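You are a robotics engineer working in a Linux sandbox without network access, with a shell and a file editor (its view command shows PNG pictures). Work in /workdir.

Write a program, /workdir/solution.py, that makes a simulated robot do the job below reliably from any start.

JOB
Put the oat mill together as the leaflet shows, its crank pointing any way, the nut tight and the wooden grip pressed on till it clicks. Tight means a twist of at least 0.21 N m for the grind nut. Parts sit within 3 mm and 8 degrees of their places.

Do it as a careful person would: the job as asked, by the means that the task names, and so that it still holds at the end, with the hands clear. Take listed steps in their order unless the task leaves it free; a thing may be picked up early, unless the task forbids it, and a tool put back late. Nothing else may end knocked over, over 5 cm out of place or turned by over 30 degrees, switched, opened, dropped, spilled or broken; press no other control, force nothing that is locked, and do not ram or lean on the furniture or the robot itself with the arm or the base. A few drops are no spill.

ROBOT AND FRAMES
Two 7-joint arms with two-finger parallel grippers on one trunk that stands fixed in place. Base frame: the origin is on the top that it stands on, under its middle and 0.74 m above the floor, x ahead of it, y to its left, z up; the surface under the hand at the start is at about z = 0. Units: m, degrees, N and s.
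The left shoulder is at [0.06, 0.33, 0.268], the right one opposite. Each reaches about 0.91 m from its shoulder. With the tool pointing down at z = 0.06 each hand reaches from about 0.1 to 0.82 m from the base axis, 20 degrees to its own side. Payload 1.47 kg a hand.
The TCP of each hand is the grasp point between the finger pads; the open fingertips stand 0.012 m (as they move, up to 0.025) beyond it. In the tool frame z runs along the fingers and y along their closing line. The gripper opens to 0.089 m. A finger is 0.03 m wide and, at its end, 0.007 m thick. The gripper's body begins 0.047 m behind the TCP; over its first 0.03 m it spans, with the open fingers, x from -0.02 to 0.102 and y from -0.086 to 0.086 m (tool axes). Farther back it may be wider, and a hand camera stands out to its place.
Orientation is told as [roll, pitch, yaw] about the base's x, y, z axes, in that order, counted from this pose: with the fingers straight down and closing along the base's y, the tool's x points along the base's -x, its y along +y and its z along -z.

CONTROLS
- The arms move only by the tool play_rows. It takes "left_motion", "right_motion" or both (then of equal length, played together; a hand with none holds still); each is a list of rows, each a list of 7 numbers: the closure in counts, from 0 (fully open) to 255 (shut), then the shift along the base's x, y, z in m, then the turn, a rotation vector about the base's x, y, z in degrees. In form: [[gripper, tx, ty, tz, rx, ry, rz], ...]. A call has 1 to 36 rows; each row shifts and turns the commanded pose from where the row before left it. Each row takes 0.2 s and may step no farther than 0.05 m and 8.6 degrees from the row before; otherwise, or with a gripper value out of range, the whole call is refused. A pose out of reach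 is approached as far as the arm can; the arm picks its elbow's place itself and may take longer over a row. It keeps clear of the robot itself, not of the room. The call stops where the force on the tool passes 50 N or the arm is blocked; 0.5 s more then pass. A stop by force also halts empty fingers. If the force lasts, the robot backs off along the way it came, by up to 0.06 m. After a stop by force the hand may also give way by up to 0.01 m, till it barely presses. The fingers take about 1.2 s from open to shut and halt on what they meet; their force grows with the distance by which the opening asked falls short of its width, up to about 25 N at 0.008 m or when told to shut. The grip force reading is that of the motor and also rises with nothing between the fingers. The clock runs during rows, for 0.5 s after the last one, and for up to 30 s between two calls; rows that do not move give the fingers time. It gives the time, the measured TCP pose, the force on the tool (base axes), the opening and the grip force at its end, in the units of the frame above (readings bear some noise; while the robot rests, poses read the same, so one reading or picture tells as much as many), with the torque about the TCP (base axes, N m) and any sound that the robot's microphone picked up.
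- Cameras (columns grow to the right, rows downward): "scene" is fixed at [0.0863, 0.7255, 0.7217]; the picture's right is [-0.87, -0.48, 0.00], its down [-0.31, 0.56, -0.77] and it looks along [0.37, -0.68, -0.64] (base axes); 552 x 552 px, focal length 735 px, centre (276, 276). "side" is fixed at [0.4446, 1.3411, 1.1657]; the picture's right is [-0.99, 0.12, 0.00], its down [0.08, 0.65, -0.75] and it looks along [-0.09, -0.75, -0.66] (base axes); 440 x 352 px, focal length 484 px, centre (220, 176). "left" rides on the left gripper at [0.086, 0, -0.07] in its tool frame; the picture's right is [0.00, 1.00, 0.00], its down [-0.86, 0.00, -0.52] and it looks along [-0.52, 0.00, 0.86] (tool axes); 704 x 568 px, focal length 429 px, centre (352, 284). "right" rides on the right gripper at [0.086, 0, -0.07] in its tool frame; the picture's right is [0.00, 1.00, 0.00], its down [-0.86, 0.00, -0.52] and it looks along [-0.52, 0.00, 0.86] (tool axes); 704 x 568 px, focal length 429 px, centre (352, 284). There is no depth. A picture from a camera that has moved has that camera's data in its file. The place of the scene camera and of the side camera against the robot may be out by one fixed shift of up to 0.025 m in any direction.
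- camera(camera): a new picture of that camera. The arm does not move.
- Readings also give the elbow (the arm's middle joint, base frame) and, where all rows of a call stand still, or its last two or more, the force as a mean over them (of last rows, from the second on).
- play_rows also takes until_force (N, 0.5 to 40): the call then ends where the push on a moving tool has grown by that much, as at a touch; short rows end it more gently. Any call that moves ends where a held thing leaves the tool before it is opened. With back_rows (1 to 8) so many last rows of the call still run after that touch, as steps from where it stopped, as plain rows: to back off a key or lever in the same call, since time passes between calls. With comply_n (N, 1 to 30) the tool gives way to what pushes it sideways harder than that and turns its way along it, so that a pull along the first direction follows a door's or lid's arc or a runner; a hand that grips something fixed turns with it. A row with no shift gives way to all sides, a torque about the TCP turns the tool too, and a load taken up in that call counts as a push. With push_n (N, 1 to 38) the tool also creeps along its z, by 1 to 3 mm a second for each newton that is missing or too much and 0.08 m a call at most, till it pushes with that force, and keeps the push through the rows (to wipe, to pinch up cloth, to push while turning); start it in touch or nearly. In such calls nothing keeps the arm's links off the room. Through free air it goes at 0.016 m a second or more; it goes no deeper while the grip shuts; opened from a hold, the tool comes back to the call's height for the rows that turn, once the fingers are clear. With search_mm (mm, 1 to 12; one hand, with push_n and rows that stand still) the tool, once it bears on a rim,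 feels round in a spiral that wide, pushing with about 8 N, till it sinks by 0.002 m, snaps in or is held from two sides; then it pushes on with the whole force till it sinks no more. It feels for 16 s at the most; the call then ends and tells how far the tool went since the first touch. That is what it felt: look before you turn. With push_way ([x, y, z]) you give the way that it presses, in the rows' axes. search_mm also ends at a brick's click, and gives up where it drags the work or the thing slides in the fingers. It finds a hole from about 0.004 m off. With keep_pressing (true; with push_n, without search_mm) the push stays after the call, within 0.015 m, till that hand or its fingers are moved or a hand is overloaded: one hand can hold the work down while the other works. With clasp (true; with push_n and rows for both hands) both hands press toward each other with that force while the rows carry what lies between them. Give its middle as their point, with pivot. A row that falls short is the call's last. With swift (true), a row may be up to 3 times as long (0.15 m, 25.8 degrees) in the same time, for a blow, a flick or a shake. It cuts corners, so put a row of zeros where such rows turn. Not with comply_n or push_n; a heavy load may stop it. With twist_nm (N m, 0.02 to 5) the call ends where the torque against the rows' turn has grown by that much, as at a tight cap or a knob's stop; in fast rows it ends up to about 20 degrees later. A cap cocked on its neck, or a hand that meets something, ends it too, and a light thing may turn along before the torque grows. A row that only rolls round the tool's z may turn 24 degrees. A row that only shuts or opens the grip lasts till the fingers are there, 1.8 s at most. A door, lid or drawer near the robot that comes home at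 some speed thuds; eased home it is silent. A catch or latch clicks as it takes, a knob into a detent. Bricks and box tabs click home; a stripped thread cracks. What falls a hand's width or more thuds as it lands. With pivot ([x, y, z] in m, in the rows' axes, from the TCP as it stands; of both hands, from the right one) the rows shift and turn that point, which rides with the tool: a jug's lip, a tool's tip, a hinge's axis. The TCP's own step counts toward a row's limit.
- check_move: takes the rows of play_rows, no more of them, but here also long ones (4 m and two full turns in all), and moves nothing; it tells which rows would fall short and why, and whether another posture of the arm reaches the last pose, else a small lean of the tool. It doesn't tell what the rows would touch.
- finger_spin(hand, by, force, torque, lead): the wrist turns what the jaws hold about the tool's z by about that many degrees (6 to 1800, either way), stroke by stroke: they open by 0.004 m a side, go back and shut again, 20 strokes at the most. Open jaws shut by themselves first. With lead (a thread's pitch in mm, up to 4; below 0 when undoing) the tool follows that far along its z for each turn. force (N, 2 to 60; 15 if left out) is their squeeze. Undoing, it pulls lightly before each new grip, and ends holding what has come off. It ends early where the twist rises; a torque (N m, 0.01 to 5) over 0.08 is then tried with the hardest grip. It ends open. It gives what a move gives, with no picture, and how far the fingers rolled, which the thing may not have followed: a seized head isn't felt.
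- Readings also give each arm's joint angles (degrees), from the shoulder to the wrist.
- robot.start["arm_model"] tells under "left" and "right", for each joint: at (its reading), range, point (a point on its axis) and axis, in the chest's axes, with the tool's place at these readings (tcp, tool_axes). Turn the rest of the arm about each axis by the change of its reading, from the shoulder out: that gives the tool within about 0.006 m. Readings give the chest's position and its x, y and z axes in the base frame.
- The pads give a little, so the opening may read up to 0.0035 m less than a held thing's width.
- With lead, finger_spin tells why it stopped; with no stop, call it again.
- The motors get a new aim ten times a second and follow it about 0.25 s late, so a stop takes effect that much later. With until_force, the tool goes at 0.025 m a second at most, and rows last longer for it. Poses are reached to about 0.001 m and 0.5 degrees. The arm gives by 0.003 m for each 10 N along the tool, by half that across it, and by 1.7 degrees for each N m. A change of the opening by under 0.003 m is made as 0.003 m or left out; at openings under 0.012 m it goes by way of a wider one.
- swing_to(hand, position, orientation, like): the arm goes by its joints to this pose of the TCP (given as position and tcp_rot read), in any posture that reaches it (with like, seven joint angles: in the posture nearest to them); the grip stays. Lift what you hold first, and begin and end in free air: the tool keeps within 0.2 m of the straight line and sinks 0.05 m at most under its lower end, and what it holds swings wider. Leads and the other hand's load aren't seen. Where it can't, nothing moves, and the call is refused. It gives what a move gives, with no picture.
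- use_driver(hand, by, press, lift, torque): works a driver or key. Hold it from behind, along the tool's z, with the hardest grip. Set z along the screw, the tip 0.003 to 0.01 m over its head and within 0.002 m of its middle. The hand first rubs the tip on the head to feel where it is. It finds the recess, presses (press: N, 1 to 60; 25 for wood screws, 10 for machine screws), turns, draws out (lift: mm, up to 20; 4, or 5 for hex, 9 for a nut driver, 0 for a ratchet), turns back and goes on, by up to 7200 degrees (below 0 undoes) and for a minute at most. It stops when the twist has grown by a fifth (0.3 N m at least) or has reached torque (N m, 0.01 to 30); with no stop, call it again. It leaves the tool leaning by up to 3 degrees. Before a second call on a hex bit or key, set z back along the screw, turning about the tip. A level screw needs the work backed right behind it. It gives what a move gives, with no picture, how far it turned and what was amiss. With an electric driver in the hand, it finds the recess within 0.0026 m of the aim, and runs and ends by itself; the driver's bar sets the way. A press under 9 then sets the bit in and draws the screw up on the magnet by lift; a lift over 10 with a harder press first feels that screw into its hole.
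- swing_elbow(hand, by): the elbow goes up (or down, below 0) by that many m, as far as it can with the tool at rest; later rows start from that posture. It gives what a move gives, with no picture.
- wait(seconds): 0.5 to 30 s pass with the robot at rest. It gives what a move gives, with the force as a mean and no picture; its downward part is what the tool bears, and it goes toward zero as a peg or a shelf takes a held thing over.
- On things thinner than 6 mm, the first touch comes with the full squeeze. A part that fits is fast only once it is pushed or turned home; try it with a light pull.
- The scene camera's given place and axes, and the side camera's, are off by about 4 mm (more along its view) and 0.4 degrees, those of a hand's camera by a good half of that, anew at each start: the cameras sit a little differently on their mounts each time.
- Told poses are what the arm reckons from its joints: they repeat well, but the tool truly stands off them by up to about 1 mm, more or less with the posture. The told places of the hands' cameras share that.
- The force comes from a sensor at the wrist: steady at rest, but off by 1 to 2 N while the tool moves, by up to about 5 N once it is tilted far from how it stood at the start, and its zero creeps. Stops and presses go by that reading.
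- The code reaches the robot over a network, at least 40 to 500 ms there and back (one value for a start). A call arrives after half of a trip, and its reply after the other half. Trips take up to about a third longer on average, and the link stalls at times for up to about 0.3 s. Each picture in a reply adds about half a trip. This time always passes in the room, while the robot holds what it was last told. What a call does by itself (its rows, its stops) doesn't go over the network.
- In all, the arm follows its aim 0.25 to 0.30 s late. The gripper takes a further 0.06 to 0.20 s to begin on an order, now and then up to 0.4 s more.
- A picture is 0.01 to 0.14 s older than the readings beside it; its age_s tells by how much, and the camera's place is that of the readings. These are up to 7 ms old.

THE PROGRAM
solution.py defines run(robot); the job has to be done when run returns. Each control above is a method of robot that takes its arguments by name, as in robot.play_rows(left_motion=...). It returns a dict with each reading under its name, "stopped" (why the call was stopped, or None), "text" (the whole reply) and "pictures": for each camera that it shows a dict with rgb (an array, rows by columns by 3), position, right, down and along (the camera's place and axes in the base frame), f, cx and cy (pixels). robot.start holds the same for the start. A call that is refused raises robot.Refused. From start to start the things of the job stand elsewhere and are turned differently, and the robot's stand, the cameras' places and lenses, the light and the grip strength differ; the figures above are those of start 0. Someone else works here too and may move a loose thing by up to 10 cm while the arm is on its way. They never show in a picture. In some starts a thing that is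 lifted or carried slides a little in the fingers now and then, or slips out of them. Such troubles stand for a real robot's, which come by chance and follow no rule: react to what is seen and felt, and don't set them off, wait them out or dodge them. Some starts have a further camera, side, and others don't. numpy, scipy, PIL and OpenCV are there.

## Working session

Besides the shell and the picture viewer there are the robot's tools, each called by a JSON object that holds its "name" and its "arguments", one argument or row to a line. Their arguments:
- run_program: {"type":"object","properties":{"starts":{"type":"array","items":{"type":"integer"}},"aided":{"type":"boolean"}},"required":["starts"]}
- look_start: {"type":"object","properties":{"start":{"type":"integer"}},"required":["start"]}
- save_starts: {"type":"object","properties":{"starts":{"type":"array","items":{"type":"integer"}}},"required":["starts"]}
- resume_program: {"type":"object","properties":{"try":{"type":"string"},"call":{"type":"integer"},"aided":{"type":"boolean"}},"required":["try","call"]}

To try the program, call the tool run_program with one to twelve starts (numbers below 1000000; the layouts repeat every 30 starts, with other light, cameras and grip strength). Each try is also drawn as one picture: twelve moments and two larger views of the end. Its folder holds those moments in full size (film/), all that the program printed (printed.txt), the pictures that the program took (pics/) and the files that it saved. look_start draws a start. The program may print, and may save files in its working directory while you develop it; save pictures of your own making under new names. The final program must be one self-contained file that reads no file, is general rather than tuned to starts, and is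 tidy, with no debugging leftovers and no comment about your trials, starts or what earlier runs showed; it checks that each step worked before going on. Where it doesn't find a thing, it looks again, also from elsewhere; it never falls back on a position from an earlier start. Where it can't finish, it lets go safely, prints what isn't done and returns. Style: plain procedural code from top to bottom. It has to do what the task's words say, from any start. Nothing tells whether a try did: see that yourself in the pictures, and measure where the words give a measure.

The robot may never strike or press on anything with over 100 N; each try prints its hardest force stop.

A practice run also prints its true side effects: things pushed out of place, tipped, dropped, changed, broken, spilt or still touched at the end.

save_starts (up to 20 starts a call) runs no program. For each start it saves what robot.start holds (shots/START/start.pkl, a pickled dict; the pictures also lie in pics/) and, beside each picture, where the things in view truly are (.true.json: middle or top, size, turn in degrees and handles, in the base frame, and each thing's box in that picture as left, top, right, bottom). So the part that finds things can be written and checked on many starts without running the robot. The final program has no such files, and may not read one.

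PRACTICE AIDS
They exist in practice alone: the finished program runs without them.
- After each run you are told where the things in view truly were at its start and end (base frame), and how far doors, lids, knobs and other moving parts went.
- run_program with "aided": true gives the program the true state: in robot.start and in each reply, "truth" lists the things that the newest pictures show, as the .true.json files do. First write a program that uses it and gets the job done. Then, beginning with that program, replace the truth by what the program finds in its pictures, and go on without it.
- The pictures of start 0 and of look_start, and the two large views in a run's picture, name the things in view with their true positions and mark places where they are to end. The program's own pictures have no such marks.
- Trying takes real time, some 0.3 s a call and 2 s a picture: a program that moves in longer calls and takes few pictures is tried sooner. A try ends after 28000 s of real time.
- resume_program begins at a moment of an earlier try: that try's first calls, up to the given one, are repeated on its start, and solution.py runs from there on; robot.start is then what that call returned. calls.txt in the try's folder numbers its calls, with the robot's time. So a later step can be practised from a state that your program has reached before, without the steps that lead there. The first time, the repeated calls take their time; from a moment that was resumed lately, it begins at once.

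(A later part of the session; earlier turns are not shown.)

```bash
cd /workdir && cat src/p0_head.py src/p1_arm.py
```

```text
"""Puts the oat mill together: pan, bed stone, sleeve, runner stone, hopper, crank, collar, nut, grip."""
import math

import cv2
import numpy as np
from scipy.spatial.transform import Rotation
import os, pickle, time  #DBG

EX, EY, EZ = np.eye(3)
HANDS = ("left", "right")
SIDE = {"left": -1, "right": 1}
TOOL_DOWN = np.diag([-1.0, 1.0, -1.0])
CAMERA_ON_TOOL = np.array([0.086, 0.0, -0.07])
FULL_OPENING = 0.0887


class Trouble(Exception):
    """A step did not work; the text says which."""


# ---------------------------------------------------------------- geometry

def turn(axis, degrees):
    """Rotation matrix about an axis."""
    return Rotation.from_rotvec(unit(axis) * math.radians(degrees)).as_matrix()


def unit(v):
    v = np.asarray(v, float)
    return v / np.maximum(np.linalg.norm(v, axis=-1, keepdims=True), 1e-12)


def angle_between(a, b):
    return math.degrees(math.acos(np.clip(unit(a) @ unit(b), -1, 1)))


def rotvec(R):
    return Rotation.from_matrix(R).as_rotvec()


def from_rotvec(v):
    return Rotation.from_rotvec(v).as_matrix()


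def upright_to(axis):
    """The smallest rotation that takes the vertical to this axis."""
    normal = np.cross(EZ, axis)
    return turn(normal if np.linalg.norm(normal) > 1e-9 else EX, angle_between(EZ, axis))


def heading(v):
    return math.degrees(math.atan2(v[1], v[0]))


def wrap(degrees, period=360.0):
    return (degrees + period / 2) % period - period / 2


def tool_rotation(yaw, lean=0.0):
    """Fingers down; lean tips the hand about its closing line so that the camera rises."""
    return turn(EZ, yaw) @ turn(EY, lean) @ TOOL_DOWN


def compose(a, b):
    """Pose b, given in the frame of pose a. A pose is (position, rotation)."""
    return a[0] + a[1] @ b[0], a[1] @ b[1]


def invert(a):
    return -a[1].T @ a[0], a[1].T


def shifted(pose, shift):
    return pose[0] + np.asarray(shift, float), pose[1]


def nudged(pose, step):
    return pose[0] + step[:3], from_rotvec(step[3:]) @ pose[1]


def difference(pose, reference):
    return np.concatenate([pose[0] - reference[0], rotvec(pose[1] @ reference[1].T)])


# ---------------------------------------------------------------- the arms' kinematics and clearance

def forward(model, joints):
    """Joint points, joint axes, TCP and tool rotation for each row of joint angles."""
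    change = np.radians(np.atleast_2d(joints) - model["at"])
    R = np.tile(np.eye(3), (len(change), 1, 1))
    t = np.tile(model["chest"], (len(change), 1))
    points, axes = [], []
    for j, (axis, point) in enumerate(zip(model["axis"], model["point"])):
        K = np.cross(np.eye(3), axis)
        points.append(R @ point + t)
        axes.append(R @ axis)
        a = change[:, j, None, None]
        R = R @ (np.eye(3) + np.sin(a) * K + (1 - np.cos(a)) * (K @ K))
        t = points[-1] - R @ point
    return np.stack(points, 1), np.stack(axes, 1), R @ model["tcp"] + t, R @ model["tool_axes"].T


def inverse(model, position, rotation, joints, rounds):
    """Least joint change that reaches the poses; also the miss and how far each is from a singular posture."""
    joints = np.array(joints, float)
    for _ in range(rounds):
        points, axes, tcp, R = forward(model, joints)
        miss = np.hstack([position - tcp, 0.2 * rotvec(rotation @ R.transpose(0, 2, 1))])
        J = np.concatenate([np.cross(axes, tcp[:, None] - points), 0.2 * axes], 2)
        JJ = J.transpose(0, 2, 1) @ J
        step = (J @ np.linalg.solve(JJ + 1e-4 * np.eye(6), miss[..., None]))[..., 0]
        joints += np.degrees(step * np.minimum(1, 0.6 / (np.abs(step).max(1, keepdims=True) + 1e-9)))
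    return joints, np.linalg.norm(miss, axis=1), np.sqrt(np.maximum(np.linalg.eigvalsh(JJ)[:, 0], 0))


ARM_RADII = np.array([0.05] * 5 + [0.048] * 5 + [0.05, 0.05, 0.045, 0.043, 0.04, 0.036, 0.036, 0.042, 0.042, 0.04])
UPPER_ARM, WRIST = slice(0, 9), slice(14, 20)


def arm_spheres(hand, points, axes, R):
    """Centres of the spheres that cover an arm, from its foot to its wrist."""
    s = SIDE[hand]
    shoulder, elbow, wrist = points[:, 1], points[:, 3], points[:, 4]
    upper, fore = s * axes[:, 2], s * axes[:, 4]
    at_shoulder, at_elbow, at_wrist = s * axes[:, 1], s * axes[:, 3], s * axes[:, 5]
    centres = [shoulder * [1, 1, k] for k in (0.1, 0.33, 0.55, 0.78, 1)]
    centres += [shoulder + 0.07 * at_shoulder, shoulder + 0.06 * at_shoulder + 0.08 * upper,
                shoulder + 0.14 * upper, shoulder + 0.22 * upper,
                elbow + 0.025 * at_elbow, elbow - 0.07 * at_elbow,
                wrist - 0.25 * fore - 0.07 * at_elbow, wrist - 0.22 * fore, wrist - 0.16 * fore,
                wrist - 0.11 * fore - 0.015 * at_wrist, wrist - 0.07 * fore - 0.06 * at_wrist,
                wrist - 0.06 * at_wrist, wrist,
                points[:, 6] - 0.11 * R[:, :, 2], points[:, 6] - 0.05 * R[:, :, 2]]
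    return np.stack(centres, 1)


def fingertip(opening):
    """How far the fingertips stand beyond the TCP."""
    return math.sqrt(0.055 ** 2 - (opening / 2 - 0.009) ** 2) - 0.03


def hand_spheres(opening):
    """Spheres (x, y, z, radius) that cover the gripper and its camera, in the tool frame."""
    tip, half = fingertip(opening), opening / 2
    balls = [(0.094, 0, -0.085, 0.021), (0.075, 0, -0.099, 0.007), (0.062, 0, -0.107, 0.007),
             (0.049, 0, -0.115, 0.007), (0, 0, -0.072, 0.022), (0, 0, -0.054, 0.007)]
    for s in (-1, 1):
        balls += [(x, s * (half + 0.0035), tip - z, 0.0035)
                  for x in (-0.012, -0.004, 0.004, 0.012) for z in (0.003, 0.011, 0.02, 0.03, 0.04)]
        balls += [(x, s * (half + 0.007), tip - z, 0.006) for x in (-0.005, 0.005) for z in (0.016, 0.027, 0.038)]
        balls += [(0, s * (half + 0.012), tip - 0.05, 0.014), (0, s * (half + 0.03), tip - 0.07, 0.011),
                  (0, s * max(0.048, half + 0.034), -0.07, 0.011), (0, s * 0.03, -0.075, 0.026),
                  (0, s * 0.02, -0.105, 0.033), (0, s * 0.01, -0.145, 0.042)]
        balls += [(x, s * y, -0.06, 0.012) for x in (-0.013, 0.013) for y in (0.014, 0.042)]
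        balls += [(s * (0.022 + 0.0018 * k), 0, -0.052 - 0.009 * k, 0.006) for k in range(6)]
        balls += [(-0.049, s * 0.007, z, 0.012) for z in (-0.092, -0.114)]
    return np.array(balls)


def tube(centre, R, outer, height, inner=-1.0, gap=0.0):
    """A cylinder about the z of R, hollow if inner is given; gap is the distance to keep from it."""
    return {"centre": np.asarray(centre, float), "R": R, "half": np.array([outer, inner, height / 2]),
            "round": True, "gap": gap}


def block(centre, R, size, gap=0.0):
    return {"centre": np.asarray(centre, float), "R": R, "half": np.asarray(size) / 2, "round": False, "gap": gap}


def clearance(centres, radii, solids):
    """For each set of spheres, the least distance to any of the solids."""
    least = np.full(len(centres), 1.0)
    low = centres.min((0, 1)) - 0.1
    high = centres.max((0, 1)) + 0.1
    for solid in solids:
        a, b, c = solid["half"]
        reach = np.abs(solid["R"]) @ ((a, a, c) if solid["round"] else (a, b, c))
        if np.any(solid["centre"] + reach < low) or np.any(solid["centre"] - reach > high):
            continue
        local = (centres - solid["centre"]) @ solid["R"]
        if solid["round"]:
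            r = np.hypot(local[..., 0], local[..., 1])
            out = [np.maximum(r - a, b - r), np.abs(local[..., 2]) - c]
        else:
            out = [np.abs(local[..., k]) - h for k, h in enumerate((a, b, c))]
        distance = np.sqrt(sum(np.maximum(o, 0) ** 2 for o in out)) + np.minimum(np.maximum.reduce(out), 0)
        least = np.minimum(least, (distance - radii).min(1) - solid["gap"])
    return least


def sphere_gap(a, radii_a, b, radii_b):
    squared = (a * a).sum(-1)[:, :, None] + (b * b).sum(-1)[:, None] - 2 * a @ b.transpose(0, 2, 1)
    return (np.sqrt(np.maximum(squared, 0)) - radii_a[:, None] - radii_b).min((1, 2))


def hand_clearance(positions, rotations, balls, solids):
    return clearance(balls[:, :3] @ rotations.transpose(0, 2, 1) + positions[:, None], balls[:, 3], solids)


def other_hand(hand):
    return HANDS[1 - HANDS.index(hand)]


def arm_clearance(world, hand, joints, balls, solids):
    """Least distance of the arm's links to the solids, and of arm and hand to the robot itself."""
    points, axes, tcp, R = forward(world["model"][hand], joints)
    links = arm_spheres(hand, points, axes, R)
    large = balls[balls[:, 3] > 0.01]
    far_end = np.concatenate([links[:, WRIST], large[:, :3] @ R.transpose(0, 2, 1) + tcp[:, None]], 1)
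    far_radii = np.concatenate([ARM_RADII[WRIST], large[:, 3]])
    shy = np.where(np.arange(len(far_radii)) < 6, 0.033, 0.021)
    least = np.minimum(clearance(links[:, 5:], ARM_RADII[5:], solids),
                       sphere_gap(far_end, far_radii + shy, links[:, UPPER_ARM], ARM_RADII[UPPER_ARM]))
    least = np.minimum(least, sphere_gap(far_end[:, 6:], far_radii[6:], links[:, 9:14], ARM_RADII[9:14]))
    other = other_hand(hand)
    points, axes, tcp, R = forward(world["model"][other], joints_of(world, other))
    body = hand_spheres(FULL_OPENING)
    body = body[body[:, 3] > 0.005]
    its = np.concatenate([arm_spheres(other, points, axes, R), (body[:, :3] @ R[0].T + tcp)[None]], 1)
    mine = np.concatenate([links[:, 5:14], far_end], 1)
    return np.minimum(least, sphere_gap(mine, np.concatenate([ARM_RADII[5:14], far_radii]),
                                        its, np.concatenate([ARM_RADII, body[:, 3]])) - 0.022)


def joint_strain(model, joints):
    """Zero for postures well inside the joint ranges, large near their ends."""
    low, high = model["range"].T
    room = np.minimum(joints - low, high - joints)
    comfort = np.array([40, 35, 40, 20, 40, 30, 45])
    return (np.maximum(1 - room / comfort, 0) ** 2).sum(1) * 4 + 100.0 * (room < comfort * 0.25).any(1)


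def posture_seeds(world, hand, position):
    """Starting guesses that cover the elbow's and the wrist's choices."""
    azimuth = SIDE[hand] * heading(position - world["model"][hand]["point"][0])
    return np.array([[azimuth - 0.8 * swivel, -10, swivel, 135, roll, bend, 0]
                     for swivel in (-75, -35, 0, 35, 75)
                     for roll, bend in ((0, 55), (-80, 45), (80, 45), (-110, -25), (110, -25))])


def best_postures(world, hand, routes, costs, balls, solids, count=3):
    """Ranks routes (equally long lists of tool poses) with the posture in which each should begin."""
    model, now = world["model"][hand], joints_of(world, hand)
    seeds = [np.vstack([posture_seeds(world, hand, route[0][0]), now]) for route in routes]
    which = np.repeat(np.arange(len(routes)), len(seeds[0]))
    positions = np.array([[p for p, _ in route] for route in routes])
    rotations = np.array([[R for _, R in route] for route in routes])
    joints = np.vstack(seeds)
    facing = forward(model, joints)[3].transpose(0, 2, 1) @ rotations[which, 0]
    joints[:, 6] += SIDE[hand] * np.degrees(np.arctan2(facing[:, 1, 0], facing[:, 0, 0]))
    first = joints = wrap(inverse(model, positions[which, 0], rotations[which, 0], joints, 22)[0])
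    total = np.asarray(costs, float)[which] + np.abs(first - now) @ np.array([2, 2, 2, 1, 2, 1, 1]) / 900
    total += 1.0 * (first[:, 5] < 0)
    for barred in world["barred"][hand]:
        total += 6.0 * (np.abs(first - barred).max(1) < 25)
    worst = np.zeros(len(which))
    for k in range(positions.shape[1]):
        before = joints
        joints, miss, manipulability = inverse(model, positions[which, k], rotations[which, k], joints, 5)
        room = arm_clearance(world, hand, joints, balls, solids)
        strain = joint_strain(model, joints) + (np.maximum(1 - room / 0.04, 0) * 1.5) ** 2
        strain += np.maximum(0.05 - manipulability, 0) * 50 + (joints[:, 2] / 120) ** 2 * 0.4
        strain += 100.0 * ((miss > 0.001) | (room < 0.004) | (np.abs(joints - before).max(1) > 45))
        worst = np.maximum(worst, strain)
        keep = worst < 50
        which, first, joints, total, worst = which[keep], first[keep], joints[keep], total[keep], worst[keep]
        if not len(which):
            return []
    ranked = []
    for k in np.argsort(total + worst):
        if all(which[k] != index or np.abs(first[k] - q).max() > 40 for _, index, q in ranked):
            ranked.append((total[k] + worst[k], which[k], first[k]))
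            if len(ranked) == count:
                break
    return ranked


def joint_path(world, hand, goal, balls, solids):
    """Postures that lead to the goal with room all along the way, or None."""
    model, start = world["model"][hand], joints_of(world, hand)

    def room_along(*stops):
        joints = np.vstack([np.linspace(a, b, 3 + int(np.abs(b - a).max() / 5)) for a, b in zip(stops, stops[1:])])
        _, _, tcp, R = forward(model, joints)
        room = np.minimum(hand_clearance(tcp, R, balls, solids), arm_clearance(world, hand, joints, balls, solids))
        from_ends = np.minimum(np.abs(joints - start).max(1), np.abs(joints - goal).max(1))
        wanted = np.minimum(0.022, min(room[0], room[-1]) - 0.002 + from_ends * 0.0006)
        return (room - wanted).min() >= 0

    if room_along(start, goal):
        return [goal]
    rng = np.random.default_rng(0)
    low, high = model["range"].T
    for spread in (8, 16, 28, 45):
        for _ in range(30):
            offset = rng.normal(0, spread, 7)
            share = rng.uniform(0, 0.5, 7)
            stops = [np.clip(start + (goal - start) * s + offset, low + 8, high - 8) for s in (share, 1 - share)]
            if room_along(start, *stops, goal):
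                return stops + [goal]
    return None


# ---------------------------------------------------------------- moving

def joints_of(world, hand):
    return np.array(world["reading"][hand + "_joint angles"], float)


def tool_pose(world, hand):
    reading = world["reading"]
    R = Rotation.from_euler("xyz", reading[hand + "_tcp_rot"], degrees=True).as_matrix() @ TOOL_DOWN
    return np.array(reading[hand + "_position"], float), R


def force_on(world, hand):
    return np.array(world["reading"][hand + "_force"], float)


def opening_of(world, hand):
    return world["reading"][hand + "_grip_width"]


def play(robot, world, hand, rows, **options):
    """Plays rows and keeps track of the pose that the arm is told to hold; tells why they stopped, if they did."""
    stop, aim = None, world["aim"][hand]
    while rows and not stop:
        reply = robot.play_rows(**{hand + "_motion": rows[:36]}, **options)
        take_reply(world, reply)
        raw(world, rows[0], len(rows), options)  #DBG
        start, stop, tool = aim[0], reply["stopped"], tool_pose(world, hand)
        for row in rows[:36]:
            aim = nudged(aim, np.array([*row[1:4], *np.radians(row[4:])]))
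        if stop:
            way = unit(aim[0] - start)
            aim = start + way * (way @ (tool[0] - start)), aim[1]
        off = difference(aim, tool)
        if "push_n" in options or np.linalg.norm(off[:3]) > 0.003 or np.linalg.norm(off[3:]) > 0.02:
            aim = tool
        world["aim"][hand], rows = aim, rows[36:]
    return stop


def take_reply(world, reply):
    world["reading"] = reply
    world["heard"] += str(reply.get("heard") or "")


def rows_along(world, hand, poses, step):
    """Rows that take the tool through these poses in straight lines."""
    rows = []
    for start, end in zip([world["aim"][hand], *poses], poses):
        change = difference(end, start)
        shift, spin = change[:3], np.degrees(change[3:])
        count = max(1, math.ceil(np.linalg.norm(shift) / step), math.ceil(np.linalg.norm(spin) / 7))
        rows += [[world["closure"][hand], *map(float, shift / count), *map(float, spin / count)]] * count
    return rows


def can_follow(robot, world, hand, *poses):
    """Whether the arm would get through these poses from where it is; if not, its posture is noted."""
    reply = robot.check_move(**{hand + "_motion": rows_along(world, hand, poses, 0.02)[:36]})
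    if hand + " hand would fall short" in reply:
        log("    CHECK", reply["text"][:200])  #DBG
        world["barred"][hand].append(joints_of(world, hand))
        return False
    return True


def move(robot, world, hand, pose, step=0.025, **options):
    """A straight move of the tool; tells why it did not arrive, if it didn't."""
    stop = play(robot, world, hand, rows_along(world, hand, [pose], step), **options)
    log("    move miss", (difference(tool_pose(world, hand), pose) * (1000, 1000, 1000, 57, 57, 57)).round(1), stop and stop[:90])  #DBG
    short = difference(tool_pose(world, hand), pose)
    return stop or ("fell short" if np.linalg.norm(short[:3]) > 0.003 or np.linalg.norm(short[3:]) > 0.035 else None)


def swing_step(robot, world, hand, joints):
    """One swing to a posture, in halves if it is refused as a whole; tells whether it arrived."""
    _, _, tcp, R = forward(world["model"][hand], joints)
    angles = Rotation.from_matrix(R[0] @ TOOL_DOWN).as_euler("xyz", degrees=True)
    try:
        take_reply(world, robot.swing_to(hand=hand, position=tcp[0].tolist(), orientation=angles.tolist(),
                                         like=joints.tolist()))
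    except robot.Refused:
        now = joints_of(world, hand)
        log("swing refused", now.round(), joints.round())  #DBG
        return np.abs(joints - now).max() > 12 and swing_step(robot, world, hand, (now + joints) / 2) and \
            np.abs(joints - joints_of(world, hand)).max() < 0.8 * np.abs(joints - now).max() and \
            swing_step(robot, world, hand, joints)
    arrived = np.linalg.norm(tool_pose(world, hand)[0] - tcp[0]) < 0.002
    world["aim"][hand] = (tcp[0], R[0]) if arrived else tool_pose(world, hand)
    raw(world, "swing", (difference(tool_pose(world, hand), (tcp[0], R[0])) * 1000).round(1))  #DBG
    if world["reading"]["stopped"] or np.abs(joints_of(world, hand) - joints).max() > 20: log("swing off", world["reading"]["stopped"], joints, joints_of(world, hand))  #DBG
    return not world["reading"]["stopped"] and np.abs(joints_of(world, hand) - joints).max() < 20


def swing(robot, world, hand, path):
    """Follows a list of postures in short swings; tells whether it arrived. A goal that the arm shuns is noted."""
    world["parked"].discard(hand)
    for goal in path:
        start = joints_of(world, hand)
        count = math.ceil(np.max(np.abs(goal - start) / (40, 40, 40, 40, 55, 55, 100)))
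        for joints in np.linspace(start, goal, count + 1)[1:]:
            if not swing_step(robot, world, hand, joints):
                world["barred"][hand] += [path[-1]] * (not world["reading"]["stopped"])
                return False
    return True


def plan(world, hand, routes, costs, balls, solids):
    """The best route that the arm can reach and follow, as (cost, index, postures that lead to it), or None."""
    order, ranked = np.argsort(costs), []
    for batch in np.split(order[:330], (30, 90, 190)):
        if len(batch) and not (len(ranked) > 2 and ranked[0][0] < costs[batch[0]] + 1.0):
            found = best_postures(world, hand, [routes[k] for k in batch], np.asarray(costs)[batch], balls, solids, 4)
            ranked = sorted(ranked + [(cost, batch[k], posture) for cost, k, posture in found], key=lambda r: r[0])
    for cost, index, posture in ranked[:6]:
        path = joint_path(world, hand, posture, balls, solids)
        log("  posture", hand, round(cost, 2), round(costs[index], 2), posture.round(), "path", path and len(path))  #DBG
        if path:
            return cost, index, path
    return None


def closure_for(opening):
    return int(np.clip(round(255 * (1 - opening / FULL_OPENING)), 0, 255))


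def set_fingers(robot, world, hand, opening):
    world["closure"][hand] = closure_for(opening)
    play(robot, world, hand, [[world["closure"][hand], 0, 0, 0, 0, 0, 0]])
    log("    fingers", opening, world["closure"][hand], opening_of(world, hand))  #DBG


def set_opening(robot, world, hand, opening):
    if world["closure"][hand] != closure_for(opening):
        set_fingers(robot, world, hand, opening)


def new_world(robot):
    models = {}
    for hand in HANDS:
        told = robot.start["arm_model"][hand]
        model = {key: np.array(told[key], float) for key in ("at", "range", "point", "axis", "tcp", "tool_axes")}
        model["axis"] = unit(model["axis"])
        model["chest"] = np.array(robot.start["chest position"], float)
        models[hand] = model
    world = {"model": models, "reading": robot.start, "heard": "", "closure": {hand: 0 for hand in HANDS},
             "mount": {hand: (np.zeros(3), np.eye(3)) for hand in HANDS}, "boards": [], "poses": {}, "mill": ["stand"],
             "false leads": {}, "last seen": {}, "fast": set(), "evidence": [], "parked": set(), "held": None,
             "barred": {hand: [] for hand in HANDS}, "misses": []}
    world["aim"] = {hand: tool_pose(world, hand) for hand in HANDS}
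    return world


def log(*a):  #DBG
    np.set_printoptions(precision=4, suppress=True, linewidth=200)  #DBG
    print(*a, file=open("log.txt", "a"))  #DBG


def raw(world, *a):  #DBG
    print("-----", *a, "\n" + world["reading"]["text"][:1500], file=open("raw.txt", "a"))  #DBG
```

```bash
cd /workdir && cat src/p2_shapes.py
```

```text
# ---------------------------------------------------------------- what the things look like
# A shape is a table of edge samples (point, tangent, the normals of the two faces that meet there,
# whether the edge is sharp, its weight) and a table of samples of round walls, whose outline depends on the view.

def ring(radius, z, below, above, sharp=True, weight=1.0, x=0.0, count=None):
    """A circular edge; below and above are its faces' normals as (outward, upward)."""
    count = count or int(np.clip(radius * 1300, 10, 44))
    a = (np.arange(count) + 0.5) * 2 * np.pi / count
    out = np.stack([np.cos(a), np.sin(a), 0 * a], 1)
    normals = [unit(n[0] * out + n[1] * EZ) for n in (below, above)]
    return np.hstack([radius * out + (x, 0, z), np.cross(EZ, out), *normals, np.tile([sharp, weight], (count, 1))])


def line(a, b, normal, other=None, count=4, weight=1.0):
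    """A straight sharp edge."""
    a, b = np.array(a, float), np.array(b, float)
    points = a + ((np.arange(count) + 0.5) / count)[:, None] * (b - a)
    rest = [*unit(b - a), *normal, *(normal if other is None else other), True, weight]
    return np.hstack([points, np.tile(rest, (count, 1))])


def square(half_x, half_y, z, normal, count=3, walls=False):
    corners = [(half_x, half_y, z), (-half_x, half_y, z), (-half_x, -half_y, z), (half_x, -half_y, z)]
    return np.vstack([line(corners[k], corners[(k + 1) % 4], normal, wall if walls else None, count)
                      for k, wall in enumerate((EY, -EX, -EY, EX))])


def lathe(profile, soft=(), x=0.0, spacing=0.005, weight=1.0):
    """Edges and walls of a turned body; the profile lists (radius, z) upward and soft names its rounded corners."""
    profile = np.array(profile, float)
    steps = np.diff(profile, axis=0)
    normals = [(0, -1), *unit(np.stack([steps[:, 1], -steps[:, 0]], 1)), (0, 1)]
    edges = [ring(r, z, normals[k], normals[k + 1], k not in soft, weight, x) for k, (r, z) in enumerate(profile)]
    walls = []
    for start, step, normal in zip(profile, steps, normals[1:]):
        count = int(round(np.linalg.norm(step) / spacing))
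        walls += [(x, *(start + step * (k + 0.5) / count), *normal, weight) for k in range(count)]
    return np.vstack(edges), np.reshape(walls, (-1, 6))


def shape(*pieces):
    """Joins tables of edges and of walls, given alone or in pairs, into a pair."""
    tables = [table for piece in pieces for table in (piece if isinstance(piece, tuple) else [piece])]
    return tuple(np.vstack([np.zeros((0, width))] + [t for t in tables if t.shape[1] == width]) for width in (14, 6))


def face_ring(radius, z, facing=1, **options):
    """A circle drawn on a face that looks up (1) or down (-1)."""
    return ring(radius, z, (0, facing), (0, facing), **options)


def prism(half_x, half_y, low, high, count):
    uprights = [line((x * half_x, y * half_y, low), (x * half_x, y * half_y, high), x * EX, y * EY, count)
                for x in (-1, 1) for y in (-1, 1)]
    return np.vstack([square(half_x, half_y, high, EZ, walls=True), square(half_x, half_y, low, -EZ, walls=True), *uprights])


def both_faces(make, size, height, **options):
    """A hole's edges on the top and on the bottom face."""
    return np.vstack([make(size, height, 1, **options), make(size, 0, -1, **options)])


def square_hole(half, z, facing):
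    return square(half, half, z, facing * EZ, count=4)


def drum(radius, low, high, inner=-1.0, x=0.0):
    return tube((x, 0, (low + high) / 2), np.eye(3), radius, high - low, inner)


def placed(solids, pose, gap=0.0):
    return [dict(solid, centre=pose[0] + pose[1] @ solid["centre"], R=pose[1] @ solid["R"], gap=solid["gap"] + gap)
            for solid in solids]


def outline(form, eyes):
    """Edge points, their tangents and their weights (0 if hidden) as seen from each eye, in the shape's frame."""
    edges, walls = form
    front = [eyes @ n.T - (n * edges[:, :3]).sum(1) > 0.004 for n in (edges[:, 6:9], edges[:, 9:12])]
    seen = np.where(edges[:, 12] > 0, front[0] | front[1], front[0] ^ front[1]) * edges[:, 13]
    points = [np.broadcast_to(edges[:, :3], (len(eyes), len(edges), 3))]
    tangents = [np.broadcast_to(edges[:, 3:6], points[0].shape)]
    weights = [seen]
    x, r, z, out, up, weight = walls.T
    dx, dy, dz = eyes[:, :1] - x, eyes[:, 1:2] + 0 * x, eyes[:, 2:] - z
    cosine = (out * r - up * dz) / (out * np.hypot(dx, dy) + 1e-9)
    for s in (-1, 1):
        a = np.arctan2(dy, dx) + s * np.arccos(np.clip(cosine, -1, 1))
        c, n = np.cos(a), np.sin(a)
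        points.append(np.stack([x + r * c, r * n, z + 0 * c], -1))
        tangents.append(np.stack([-up * c, -up * n, out + 0 * c], -1))
        weights.append((np.abs(cosine) < 0.9) * weight * np.clip(2.5 * np.hypot(dx, dy) / np.sqrt(dx**2 + dy**2 + dz**2), 0, 1))
    return np.concatenate(points, 1), np.concatenate(tangents, 1), np.concatenate(weights, 1)


SHAFT_TIP = 0.170
GRIP_LYING_TILT = 82
CRANK_PIN = np.array([0.066, 0, 0.025])
BOARD_SIZE = np.array([0.24, 0.23, 0.01])
BOARD = shape(square(0.12, 0.115, 0.01, EZ, 16))
HOLDERS = [block((0.075, y, 0.015), np.eye(3), (0.041, 0.009, 0.01)) for y in (0.08, 0.021)] + [
    tube((0.075, -0.07, 0.018), np.eye(3), 0.004, 0.016)]
LEAFLET_SLOPE = unit([0.193, 0, 0.265])
LEAFLET = shape(line((0, -0.21, 0.002), (0, 0.21, 0.002), EZ, count=24),
                *[line((0, y, 0), LEAFLET_SLOPE * 0.16 + y * EY, EZ, count=16) for y in (-0.21, 0.21)])
SHAFT = shape(lathe([(0.004, 0.145), (0.004, 0.1675), (0.003, SHAFT_TIP)], soft=(0, 1), spacing=0.003))
FOOT = lathe([(0.074, 0), (0.074, 0.011), (0.070, 0.015)], soft=(1, 2))
PAN_RIM = ring(0.0615, 0.044, (1, 0), (0, 1))
SLEEVE_TOP = shape(square(0.007, 0.007, 0.067, EZ, count=8), prism(0.0069, 0.0069, 0.045, 0.067, 5)[24:])
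PIN = shape(lathe([(0.004, 0.007), (0.004, 0.024), (0.003, 0.025)], soft=(0, 1), x=0.066, spacing=0.003))

# Each part stands on the origin of its frame, as it is to sit in the mill. "seat" is its height there, "sides" how
# many turns of it look alike (0: round), "held" the radius and the heights at which the fingers may take it.
PARTS = {
    "stand": {
        "title": "mill stand", "radius": 0.074, "height": 0.016, "sides": 0,
        "form": shape(FOOT, lathe([(0.016, 0.018), (0.016, 0.054), (0.0145, 0.056)], soft=(0, 1), spacing=0.008),
                      lathe([(0.004, 0.06), (0.004, 0.165)], soft=(0, 1), spacing=0.012)[1]),
        "solids": [drum(0.074, 0, 0.018), drum(0.016, 0, 0.056), drum(0.004, 0, SHAFT_TIP)]},
    "pan": {
        "title": "flour pan", "radius": 0.062, "height": 0.026, "sides": 0, "seat": 0.018, "held": (0.02, 0.002, 0.024),
        "form": shape(lathe([(0.059, 0), (0.0625, 0.004), (0.0625, 0.026)], soft=(1,), spacing=0.008),
                      face_ring(0.0616, 0.026), ring(0.058, 0.002, (-1, 0.1), (-1, 0.1)),
                      face_ring(0.02, 0.024), both_faces(face_ring, 0.0167, 0.024)),
        "solids": [drum(0.062, 0, 0.026, 0.06), drum(0.062, 0, 0.002), drum(0.02, 0, 0.024)]},
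    "bed": {
        "title": "grey bed stone", "radius": 0.028, "height": 0.018, "sides": 0, "seat": 0.056, "held": (0.028, 0, 0.018),
        "form": shape(lathe([(0.028, 0), (0.028, 0.018)]), both_faces(face_ring, 0.0045, 0.0175, count=12)),
        "solids": [drum(0.028, 0, 0.018)]},
    "sleeve": {
        "title": "square drive sleeve", "radius": 0.01, "height": 0.067, "sides": 4, "seat": 0.074,
        "held": (0.007, 0.04, 0.067),
        "form": shape(prism(0.0069, 0.0069, 0, 0.067, 8), both_faces(face_ring, 0.0045, 0.067, count=12)),
        "solids": [block((0, 0, 0.0335), np.eye(3), (0.014, 0.014, 0.067))]},
    "runner": {
        "title": "beige runner stone", "radius": 0.028, "height": 0.022, "sides": 4, "seat": 0.074,
        "held": (0.028, 0, 0.022),
        "form": shape(lathe([(0.028, 0), (0.028, 0.022)]), both_faces(square_hole, 0.0074, 0.022)),
        "solids": [drum(0.028, 0, 0.022)]},
    "hopper": {
        "title": "copper hopper", "radius": 0.029, "height": 0.032, "sides": 4, "seat": 0.096,
        "held": (0.029, 0.018, 0.032),
        "form": shape(lathe([(0.021, 0), (0.029, 0.018), (0.029, 0.032)], soft=(1,)), face_ring(0.028, 0.032),
                      both_faces(face_ring, 0.014, 0.032), both_faces(square_hole, 0.0074, 0.032)),
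        "solids": [drum(0.022, 0, 0.01), drum(0.026, 0.007, 0.016), drum(0.029, 0.014, 0.032)]},
    "crank": {
        "title": "black crank", "radius": 0.016, "height": 0.016, "sides": 1, "seat": 0.128, "held": (0.016, 0, 0.016),
        "form": shape(lathe([(0.016, 0), (0.016, 0.016)]), both_faces(square_hole, 0.0073, 0.016), PIN,
                      lathe([(0.008, 0), (0.008, 0.007)], x=0.066, weight=0.6),
                      *[line((0.017, s * 0.0068, z), (0.06, s * 0.0068, z), s * EY, f * EZ, 7)
                        for s in (-1, 1) for z, f in ((0.0005, -1), (0.0065, 1))]),
        "solids": [drum(0.016, 0, 0.016), block((0.04, 0, 0.0035), np.eye(3), (0.056, 0.014, 0.007)),
                   drum(0.008, 0, 0.007, x=0.066), drum(0.004, 0, 0.025, x=0.066)]},
    "collar": {
        "title": "white collar", "radius": 0.012, "height": 0.009, "sides": 0, "seat": 0.144, "held": (0.012, 0, 0.009),
        "form": shape(lathe([(0.012, 0), (0.012, 0.009)], spacing=0.003), both_faces(face_ring, 0.0044, 0.0085, count=12)),
        "solids": [drum(0.012, 0, 0.009)]},
    "nut": {
        "title": "grind nut", "radius": 0.015, "height": 0.015, "sides": 0, "seat": 0.153, "held": (0.015, 0.004, 0.015),
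        "form": shape(lathe([(0.0143, 0.004), (0.0143, 0.015)], spacing=0.003), face_ring(0.008, 0, -1, count=20),
                      both_faces(face_ring, 0.004, 0.015, count=12)),
        "solids": [drum(0.008, 0, 0.005), drum(0.015, 0.004, 0.015)]},
    "grip": {
        "title": "wooden grip", "radius": 0.013, "height": 0.032, "sides": 0, "seat": 0.135, "held": (0.013, 0.012, 0.028),
        "form": shape(lathe([(0.01, 0), (0.013, 0.0128), (0.013, 0.028), (0.0119, 0.0308), (0.009, 0.032)],
                            soft=(1, 2, 3, 4), spacing=0.003),
                      face_ring(0.0042, 0.001, -1, count=14), face_ring(0.0052, 0, -1, count=14)),
        "solids": [drum(0.01, 0, 0.013), drum(0.013, 0.012, 0.029), drum(0.0105, 0.02, 0.032)]},
}
REVERSIBLE = ("sleeve", "collar")
ORDER = ("pan", "bed", "sleeve", "runner", "hopper", "crank", "collar", "nut", "grip")


# Colours against the table's grey, as (lightness, redness, yellowness), and how far they spread.
COLOURS = {
    "stand": ((-33, 88, 6), (50, 25, 20)), "pan": ((0, 0, -2), (70, 16, 14)), "bed": ((0, 2, -3), (40, 9, 9)),
    "sleeve": ((-50, 50, 85), (70, 35, 45)), "runner": ((15, 3, 15), (40, 10, 9)),
    "hopper": ((-95, 90, 42), (80, 35, 25)), "crank": ((-65, 10, 3), (40, 14, 13)),
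    "collar": ((25, -5, -5), (40, 11, 10)), "nut": ((-35, 25, 80), (70, 25, 40)),
    "grip": ((-10, 25, 32), (55, 13, 13)), "board": ((0, 21, 28), (45, 11, 10)),
    "cloth": ((-35, -60, 1), (80, 22, 25)), "leaflet": ((30, -2, 2), (30, 10, 10))}
GLEAMING = ("pan", "sleeve", "runner", "collar", "nut", "leaflet")
```

```bash
cd /workdir && cat src/p3_vision.py
```

```text
# ---------------------------------------------------------------- fitting shapes to pictures

def new_picture(told, hand, tool, opening):
    """A hand camera's picture with what the fitting needs."""
    rgb = cv2.GaussianBlur(told["rgb"].astype(np.float32), (0, 0), 0.7)
    log_rgb = np.log(rgb + 25)
    light = log_rgb.mean(2)
    features = np.dstack([light, 1.6 * (log_rgb[..., 0] - log_rgb[..., 1]), 1.2 * (log_rgb[..., 1] - log_rgb[..., 2])])
    U, _, Vt = np.linalg.svd(np.stack([told["right"], told["down"], told["along"]], 1))
    picture = {"hand": hand, "features": features * 100, "tool": tool, "opening": opening, "cache": {},
               "glare": rgb[..., :2].min(2) > 238, "hidden by": [],
               "told": (np.array(told["position"], float), U @ Vt), "f": told["f"],
               "centre": np.array([told["cx"], told["cy"]]) - 0.5}
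    picture["fingers"], picture["claimed"] = np.zeros((2, *light.shape), np.uint8)
    tip = fingertip(opening)
    for s in (-1, 1):
        for half_x, (y0, y1), (z0, z1) in ((0.018, (-0.0025, 0.012), (tip + 0.003, tip - 0.045)),
                                           (0.018, (-0.004, 0.03), (tip - 0.04, -0.06))):
            corners = [(x, s * (opening / 2 + y), z) for x in (-half_x, half_x) for y in (y0, y1) for z in (z0, z1)]
            local = (np.array(corners) @ tool[1].T + tool[0] - picture["told"][0]) @ picture["told"][1]
            pixels = local[:, :2] / np.maximum(local[:, 2:], 0.01) * picture["f"] + picture["centre"]
            cv2.fillConvexPoly(picture["fingers"], cv2.convexHull(pixels.astype(np.int32)), 1)
    return picture


def take_picture(robot, world, hand):
    reply = robot.camera(camera=hand); told = reply["pictures"][hand]; world["truth"] = {t["name"]: t for t in reply.get("truth") or []}  #DBG
    #REL told = robot.camera(camera=hand)["pictures"][hand]
    picture = new_picture(told, hand, tool_pose(world, hand), opening_of(world, hand))
    world["shots"] = world.get("shots", 0) + 1; picture["id"] = world["shots"]; picture["raw"] = told["rgb"]  #DBG
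    pickle.dump(dict(told, rgb=cv2.imencode(".png", told["rgb"])[1], hand=hand, tool=picture["tool"], opening=picture["opening"], world={k: v for k, v in world.items() if k not in ("evidence", "reading", "heard", "survey")}), open("s%03d.pkl" % world["shots"], "wb"))  #DBG
    log("  picture", world["shots"], hand, "t", world["reading"]["t"], "cpu", round(time.process_time()), time.strftime("%H:%M:%S"))  #DBG
    return picture


def truly(world, name, pose):  #DBG
    t = world.get("truth", {}).get(PARTS[name]["title"])  #DBG
    if not t or pose is None: return ""  #DBG
    c = pose[0] + pose[1] @ ([0.029, 0, 0.0125] if name == "crank" else [0, 0, 0.085] if name == "stand" else [0, 0, PARTS[name]["height"] / 2])  #DBG
    return "ERR %s tilt %d/%s" % (((c - t["centre"]) * 1000).round(1), angle_between(pose[1][:, 2], EZ), t.get("tilt"))  #DBG


def show(world, pictures, form, pose, title):  #DBG
    for pic in pictures:  #DBG
        s = project_shape(world, pic, form, pose[0][None], pose[1][None]); px = s["pixels"][0][s["all"][0] > 0]  #DBG
        lo, hi = px.min(0), px.max(0); c = (lo + hi) / 2; half = min(max(hi - lo) / 2 * 1.25 + 12, 400); k = 150 / half  #DBG
        M = np.array([[k, 0, -k * (c[0] - half)], [0, k, -k * (c[1] - half)]])  #DBG
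        im = cv2.warpAffine(pic["raw"][:, :, ::-1], M, (300, 300), flags=cv2.INTER_CUBIC)  #DBG
        for p, w, n in zip(s["pixels"][0], s["weights"][0], s["normals"][0]):  #DBG
            q = M @ [*p, 1]; t = np.array([n[1], -n[0]]) * 2.5  #DBG
            if w > 0.05: cv2.line(im, tuple(((q - t) * 16).astype(int).tolist()), tuple(((q + t) * 16).astype(int).tolist()), (255, 0, 0), 1, cv2.LINE_AA, 4)  #DBG
        cv2.imwrite("o%03d_%s.jpg" % (pic["id"], title), im)  #DBG


def camera_of(world, picture):
    return compose(picture["told"], world["mount"][picture["hand"]])


def pixels_of(world, picture, points):
    """Where points show in a picture, and whether they do."""
    position, R = camera_of(world, picture)
    local = (points - position) @ R
    pixels = local[..., :2] / np.maximum(local[..., 2:], 0.01) * picture["f"] + picture["centre"]
    rows, columns = picture["fingers"].shape
    u, v = np.clip(pixels[..., 0], 0, columns - 1), np.clip(pixels[..., 1], 0, rows - 1)
    shown = (local[..., 2] > 0.03) & (u > 2) & (u < columns - 3) & (v > 2) & (v < rows - 3)
    index = (v + 0.5).astype(int) * columns + (u + 0.5).astype(int)
    between_pads = np.abs((points - picture["tool"][0]) @ picture["tool"][1][:, 1]) < picture["opening"] / 2 + 0.002
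    shown &= (picture["fingers"].ravel()[index] == 0) | between_pads
    return pixels, shown, index, local


def project_shape(world, picture, form, positions, rotations):
    """A shape's edges in a picture, for many poses at once."""
    position, R = camera_of(world, picture)
    points, tangents, weights = outline(form, np.einsum("hi,hij->hj", position - positions, rotations))
    points = points @ rotations.transpose(0, 2, 1) + positions[:, None]
    pixels, shown, index, local = pixels_of(world, picture, points)
    tangents = tangents @ (rotations.transpose(0, 2, 1) @ R)
    along = tangents[..., :2] - local[..., :2] * (tangents[..., 2:] / np.maximum(local[..., 2:], 0.01))
    length = np.linalg.norm(along, axis=-1)
    if len(positions) == 1 and picture["hidden by"]:
        rays = points[0, :, None] + unit(position - points[0])[:, None] * np.geomspace(0.002, 0.12, 20)[:, None]
        shown &= clearance(rays, 0, picture["hidden by"]) > -0.0008
    return {"points": points, "local": local, "pixels": pixels, "index": index, "all": weights * np.minimum(length, 1),
            "normals": along[..., ::-1] * (1, -1) / np.maximum(length, 1e-6)[..., None],
            "weights": weights * shown * np.minimum(length, 1)}


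def edge_maps(picture, spread):
    """How clearly an edge of each of eight directions passes within so many pixels."""
    if spread not in picture["cache"]:
        if spread:
            kernel = cv2.getStructuringElement(cv2.MORPH_ELLIPSE, (2 * spread + 1, 2 * spread + 1))
            maps = [cv2.blur(cv2.dilate(m, kernel), (spread | 1, spread | 1)) for m in edge_maps(picture, 0)]
        else:
            gx, gy = (cv2.Sobel(picture["features"], cv2.CV_32F, k, 1 - k, scale=1 / 8) for k in (1, 0))
            xx, xy, yy = (cv2.GaussianBlur((a * b).sum(2), (0, 0), 0.8) for a, b in ((gx, gx), (gx, gy), (gy, gy)))
            total = np.sqrt(xx + yy)
            crest = np.maximum(total - 0.8 * cv2.GaussianBlur(total, (0, 0), 3), 0) / (total + 1e-6)
            maps = []
            for a in np.arange(8) * np.pi / 8:
                aligned = np.maximum((xx - yy) * math.cos(2 * a) + 2 * xy * math.sin(2 * a), 0) / (xx + yy + 1e-6)
                strength = total * np.minimum(crest * 2.5, 1)
                maps.append((255 * aligned ** 2 * strength ** 2 / (strength ** 2 + 1.5 ** 2)).astype(np.uint8))
        picture["cache"][spread] = np.array(maps)
    return picture["cache"][spread]


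def edge_support(world, pictures, form, positions, rotations, tolerance):
    """For many poses: the share of the shape's edges that the pictures bear out, and in how many views' worth."""
    found, total, views = (np.zeros(len(positions)) for _ in range(3))
    for picture in pictures:
        _, shown, _, local = pixels_of(world, picture, positions)
        inside = np.flatnonzero(shown) if len(positions) > 50 else np.arange(len(positions))
        if not len(inside):
            continue
        spread = int(np.clip(round(tolerance * picture["f"] / max(np.median(local[inside, 2]), 0.05)), 1, 8))
        maps = edge_maps(picture, spread).reshape(8, -1)
        for part in np.array_split(inside, 1 + len(inside) // 1500):
            seen = project_shape(world, picture, form, positions[part], rotations[part])
            direction = np.rint(np.arctan2(seen["normals"][..., 1], seen["normals"][..., 0]) * (8 / np.pi)).astype(int)
            unclaimed = 1 - picture["claimed"].ravel()[seen["index"]]
            found[part] += (maps[direction % 8, seen["index"]] * unclaimed * seen["weights"]).sum(1) / 255
            total[part] += seen["weights"].sum(1)
            views[part] += seen["weights"].sum(1) / (seen["all"].sum(1) + 1e-6)
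    return found / (total + 1e-6), views


def edge_offsets(picture, pixels, normals, reach):
    """How far along its normal the nearest clear edge lies from each pixel, and how clear that edge is."""
    steps = np.arange(-reach - 1.5, reach + 1.75, 0.5)
    profile = 0
    for aside in (-1.2, 0, 1.2):
        at = (pixels + aside * normals[:, ::-1] * (1, -1))[:, None] + steps[:, None] * normals[:, None]
        profile = profile + cv2.remap(picture["features"], at.astype(np.float32), None, cv2.INTER_LINEAR,
                                      borderMode=cv2.BORDER_REPLICATE) / 3
    slope = np.linalg.norm(profile[:, 2:] - profile[:, :-2], axis=2)
    before, middle, after, steps = slope[:, :-2], slope[:, 1:-1], slope[:, 2:], steps[2:-2]
    peak = (middle >= before) & (middle > after)
    merit = peak * middle / (middle + 5) * np.exp(-0.5 * (steps / (0.7 * reach)) ** 2)
    rows, best = np.arange(len(pixels)), merit.argmax(1)
    a, b, c = before[rows, best], middle[rows, best], after[rows, best]
    return steps[best] + 0.25 * (a - c) / np.minimum(a - 2 * b + c, -1e-6) * peak[rows, best], \
        peak[rows, best] * b ** 2 / (b ** 2 + 2.0 ** 2)


def stiffness(shift, tilt, R=np.eye(3)):
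    """How firmly a pose is believed: spreads in m and degrees along and about the axes of R."""
    frame = np.kron(np.eye(2), R)
    return frame @ np.diag(1 / np.concatenate([np.ones(3) * shift, np.radians(np.ones(3) * tilt)]) ** 2) @ frame.T


def fit(world, bodies, reaches, calibrate=False):
    """Moves bodies (form, pose, firm, pictures) onto the edges in their pictures, with the camera mounts if asked."""
    priors = [body["pose"] for body in bodies]
    size = 6 * len(bodies) + 12
    for reach in reaches:
        H, g = np.zeros((size, size)), np.zeros(size)
        for k, body in enumerate(bodies):
            own = np.arange(6 * k, 6 * k + 6)
            H[np.ix_(own, own)] += body["firm"]
            g[own] -= body["firm"] @ difference(body["pose"], priors[k])
            for picture in body["pictures"]:
                seen = project_shape(world, picture, body["form"], body["pose"][0][None], body["pose"][1][None])
                use = seen["weights"][0] > 0.05
                if use.sum() < 6:
                    continue
                points, local, pixels, normals, weights = (seen[key][0, use] for key in
                                                           ("points", "local", "pixels", "normals", "weights"))
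                span = float(np.clip(reach * picture["f"] / local[:, 2].mean(), 1.5, 22))
                offsets, clear = edge_offsets(picture, pixels, normals, span)
                weights = weights * clear / (1 + (offsets / (0.4 * span)) ** 2) / max(1.0, 0.15 * span)
                in_camera = np.column_stack([normals, -(normals * local[:, :2]).sum(1) / local[:, 2]])
                in_camera *= picture["f"] / local[:, 2:]
                in_world = in_camera @ camera_of(world, picture)[1].T
                J = np.hstack([in_world, np.cross(points - body["pose"][0], in_world),
                               -in_camera, -np.cross(local, in_camera)])
                both = np.concatenate([own, size - 12 + 6 * HANDS.index(picture["hand"]) + np.arange(6)])
                H[np.ix_(both, both)] += J.T @ (J * weights[:, None])
                g[both] += J.T @ (weights * offsets)
        if calibrate:
            for k, hand in enumerate(HANDS):
                own = size - 12 + 6 * k + np.arange(6)
                H[np.ix_(own, own)] += stiffness(0.002, 0.2)
                g[own] -= stiffness(0.002, 0.2) @ difference(world["mount"][hand], (np.zeros(3), np.eye(3)))
        used = size if calibrate else size - 12
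        step = np.linalg.solve(H[:used, :used], g[:used]).reshape(-1, 6)
        for body, change in zip(bodies, step):
            body["pose"] = nudged(body["pose"], change)
        for hand, change in zip(HANDS, step[len(bodies):]):
            world["mount"][hand] = nudged(world["mount"][hand], change)
```

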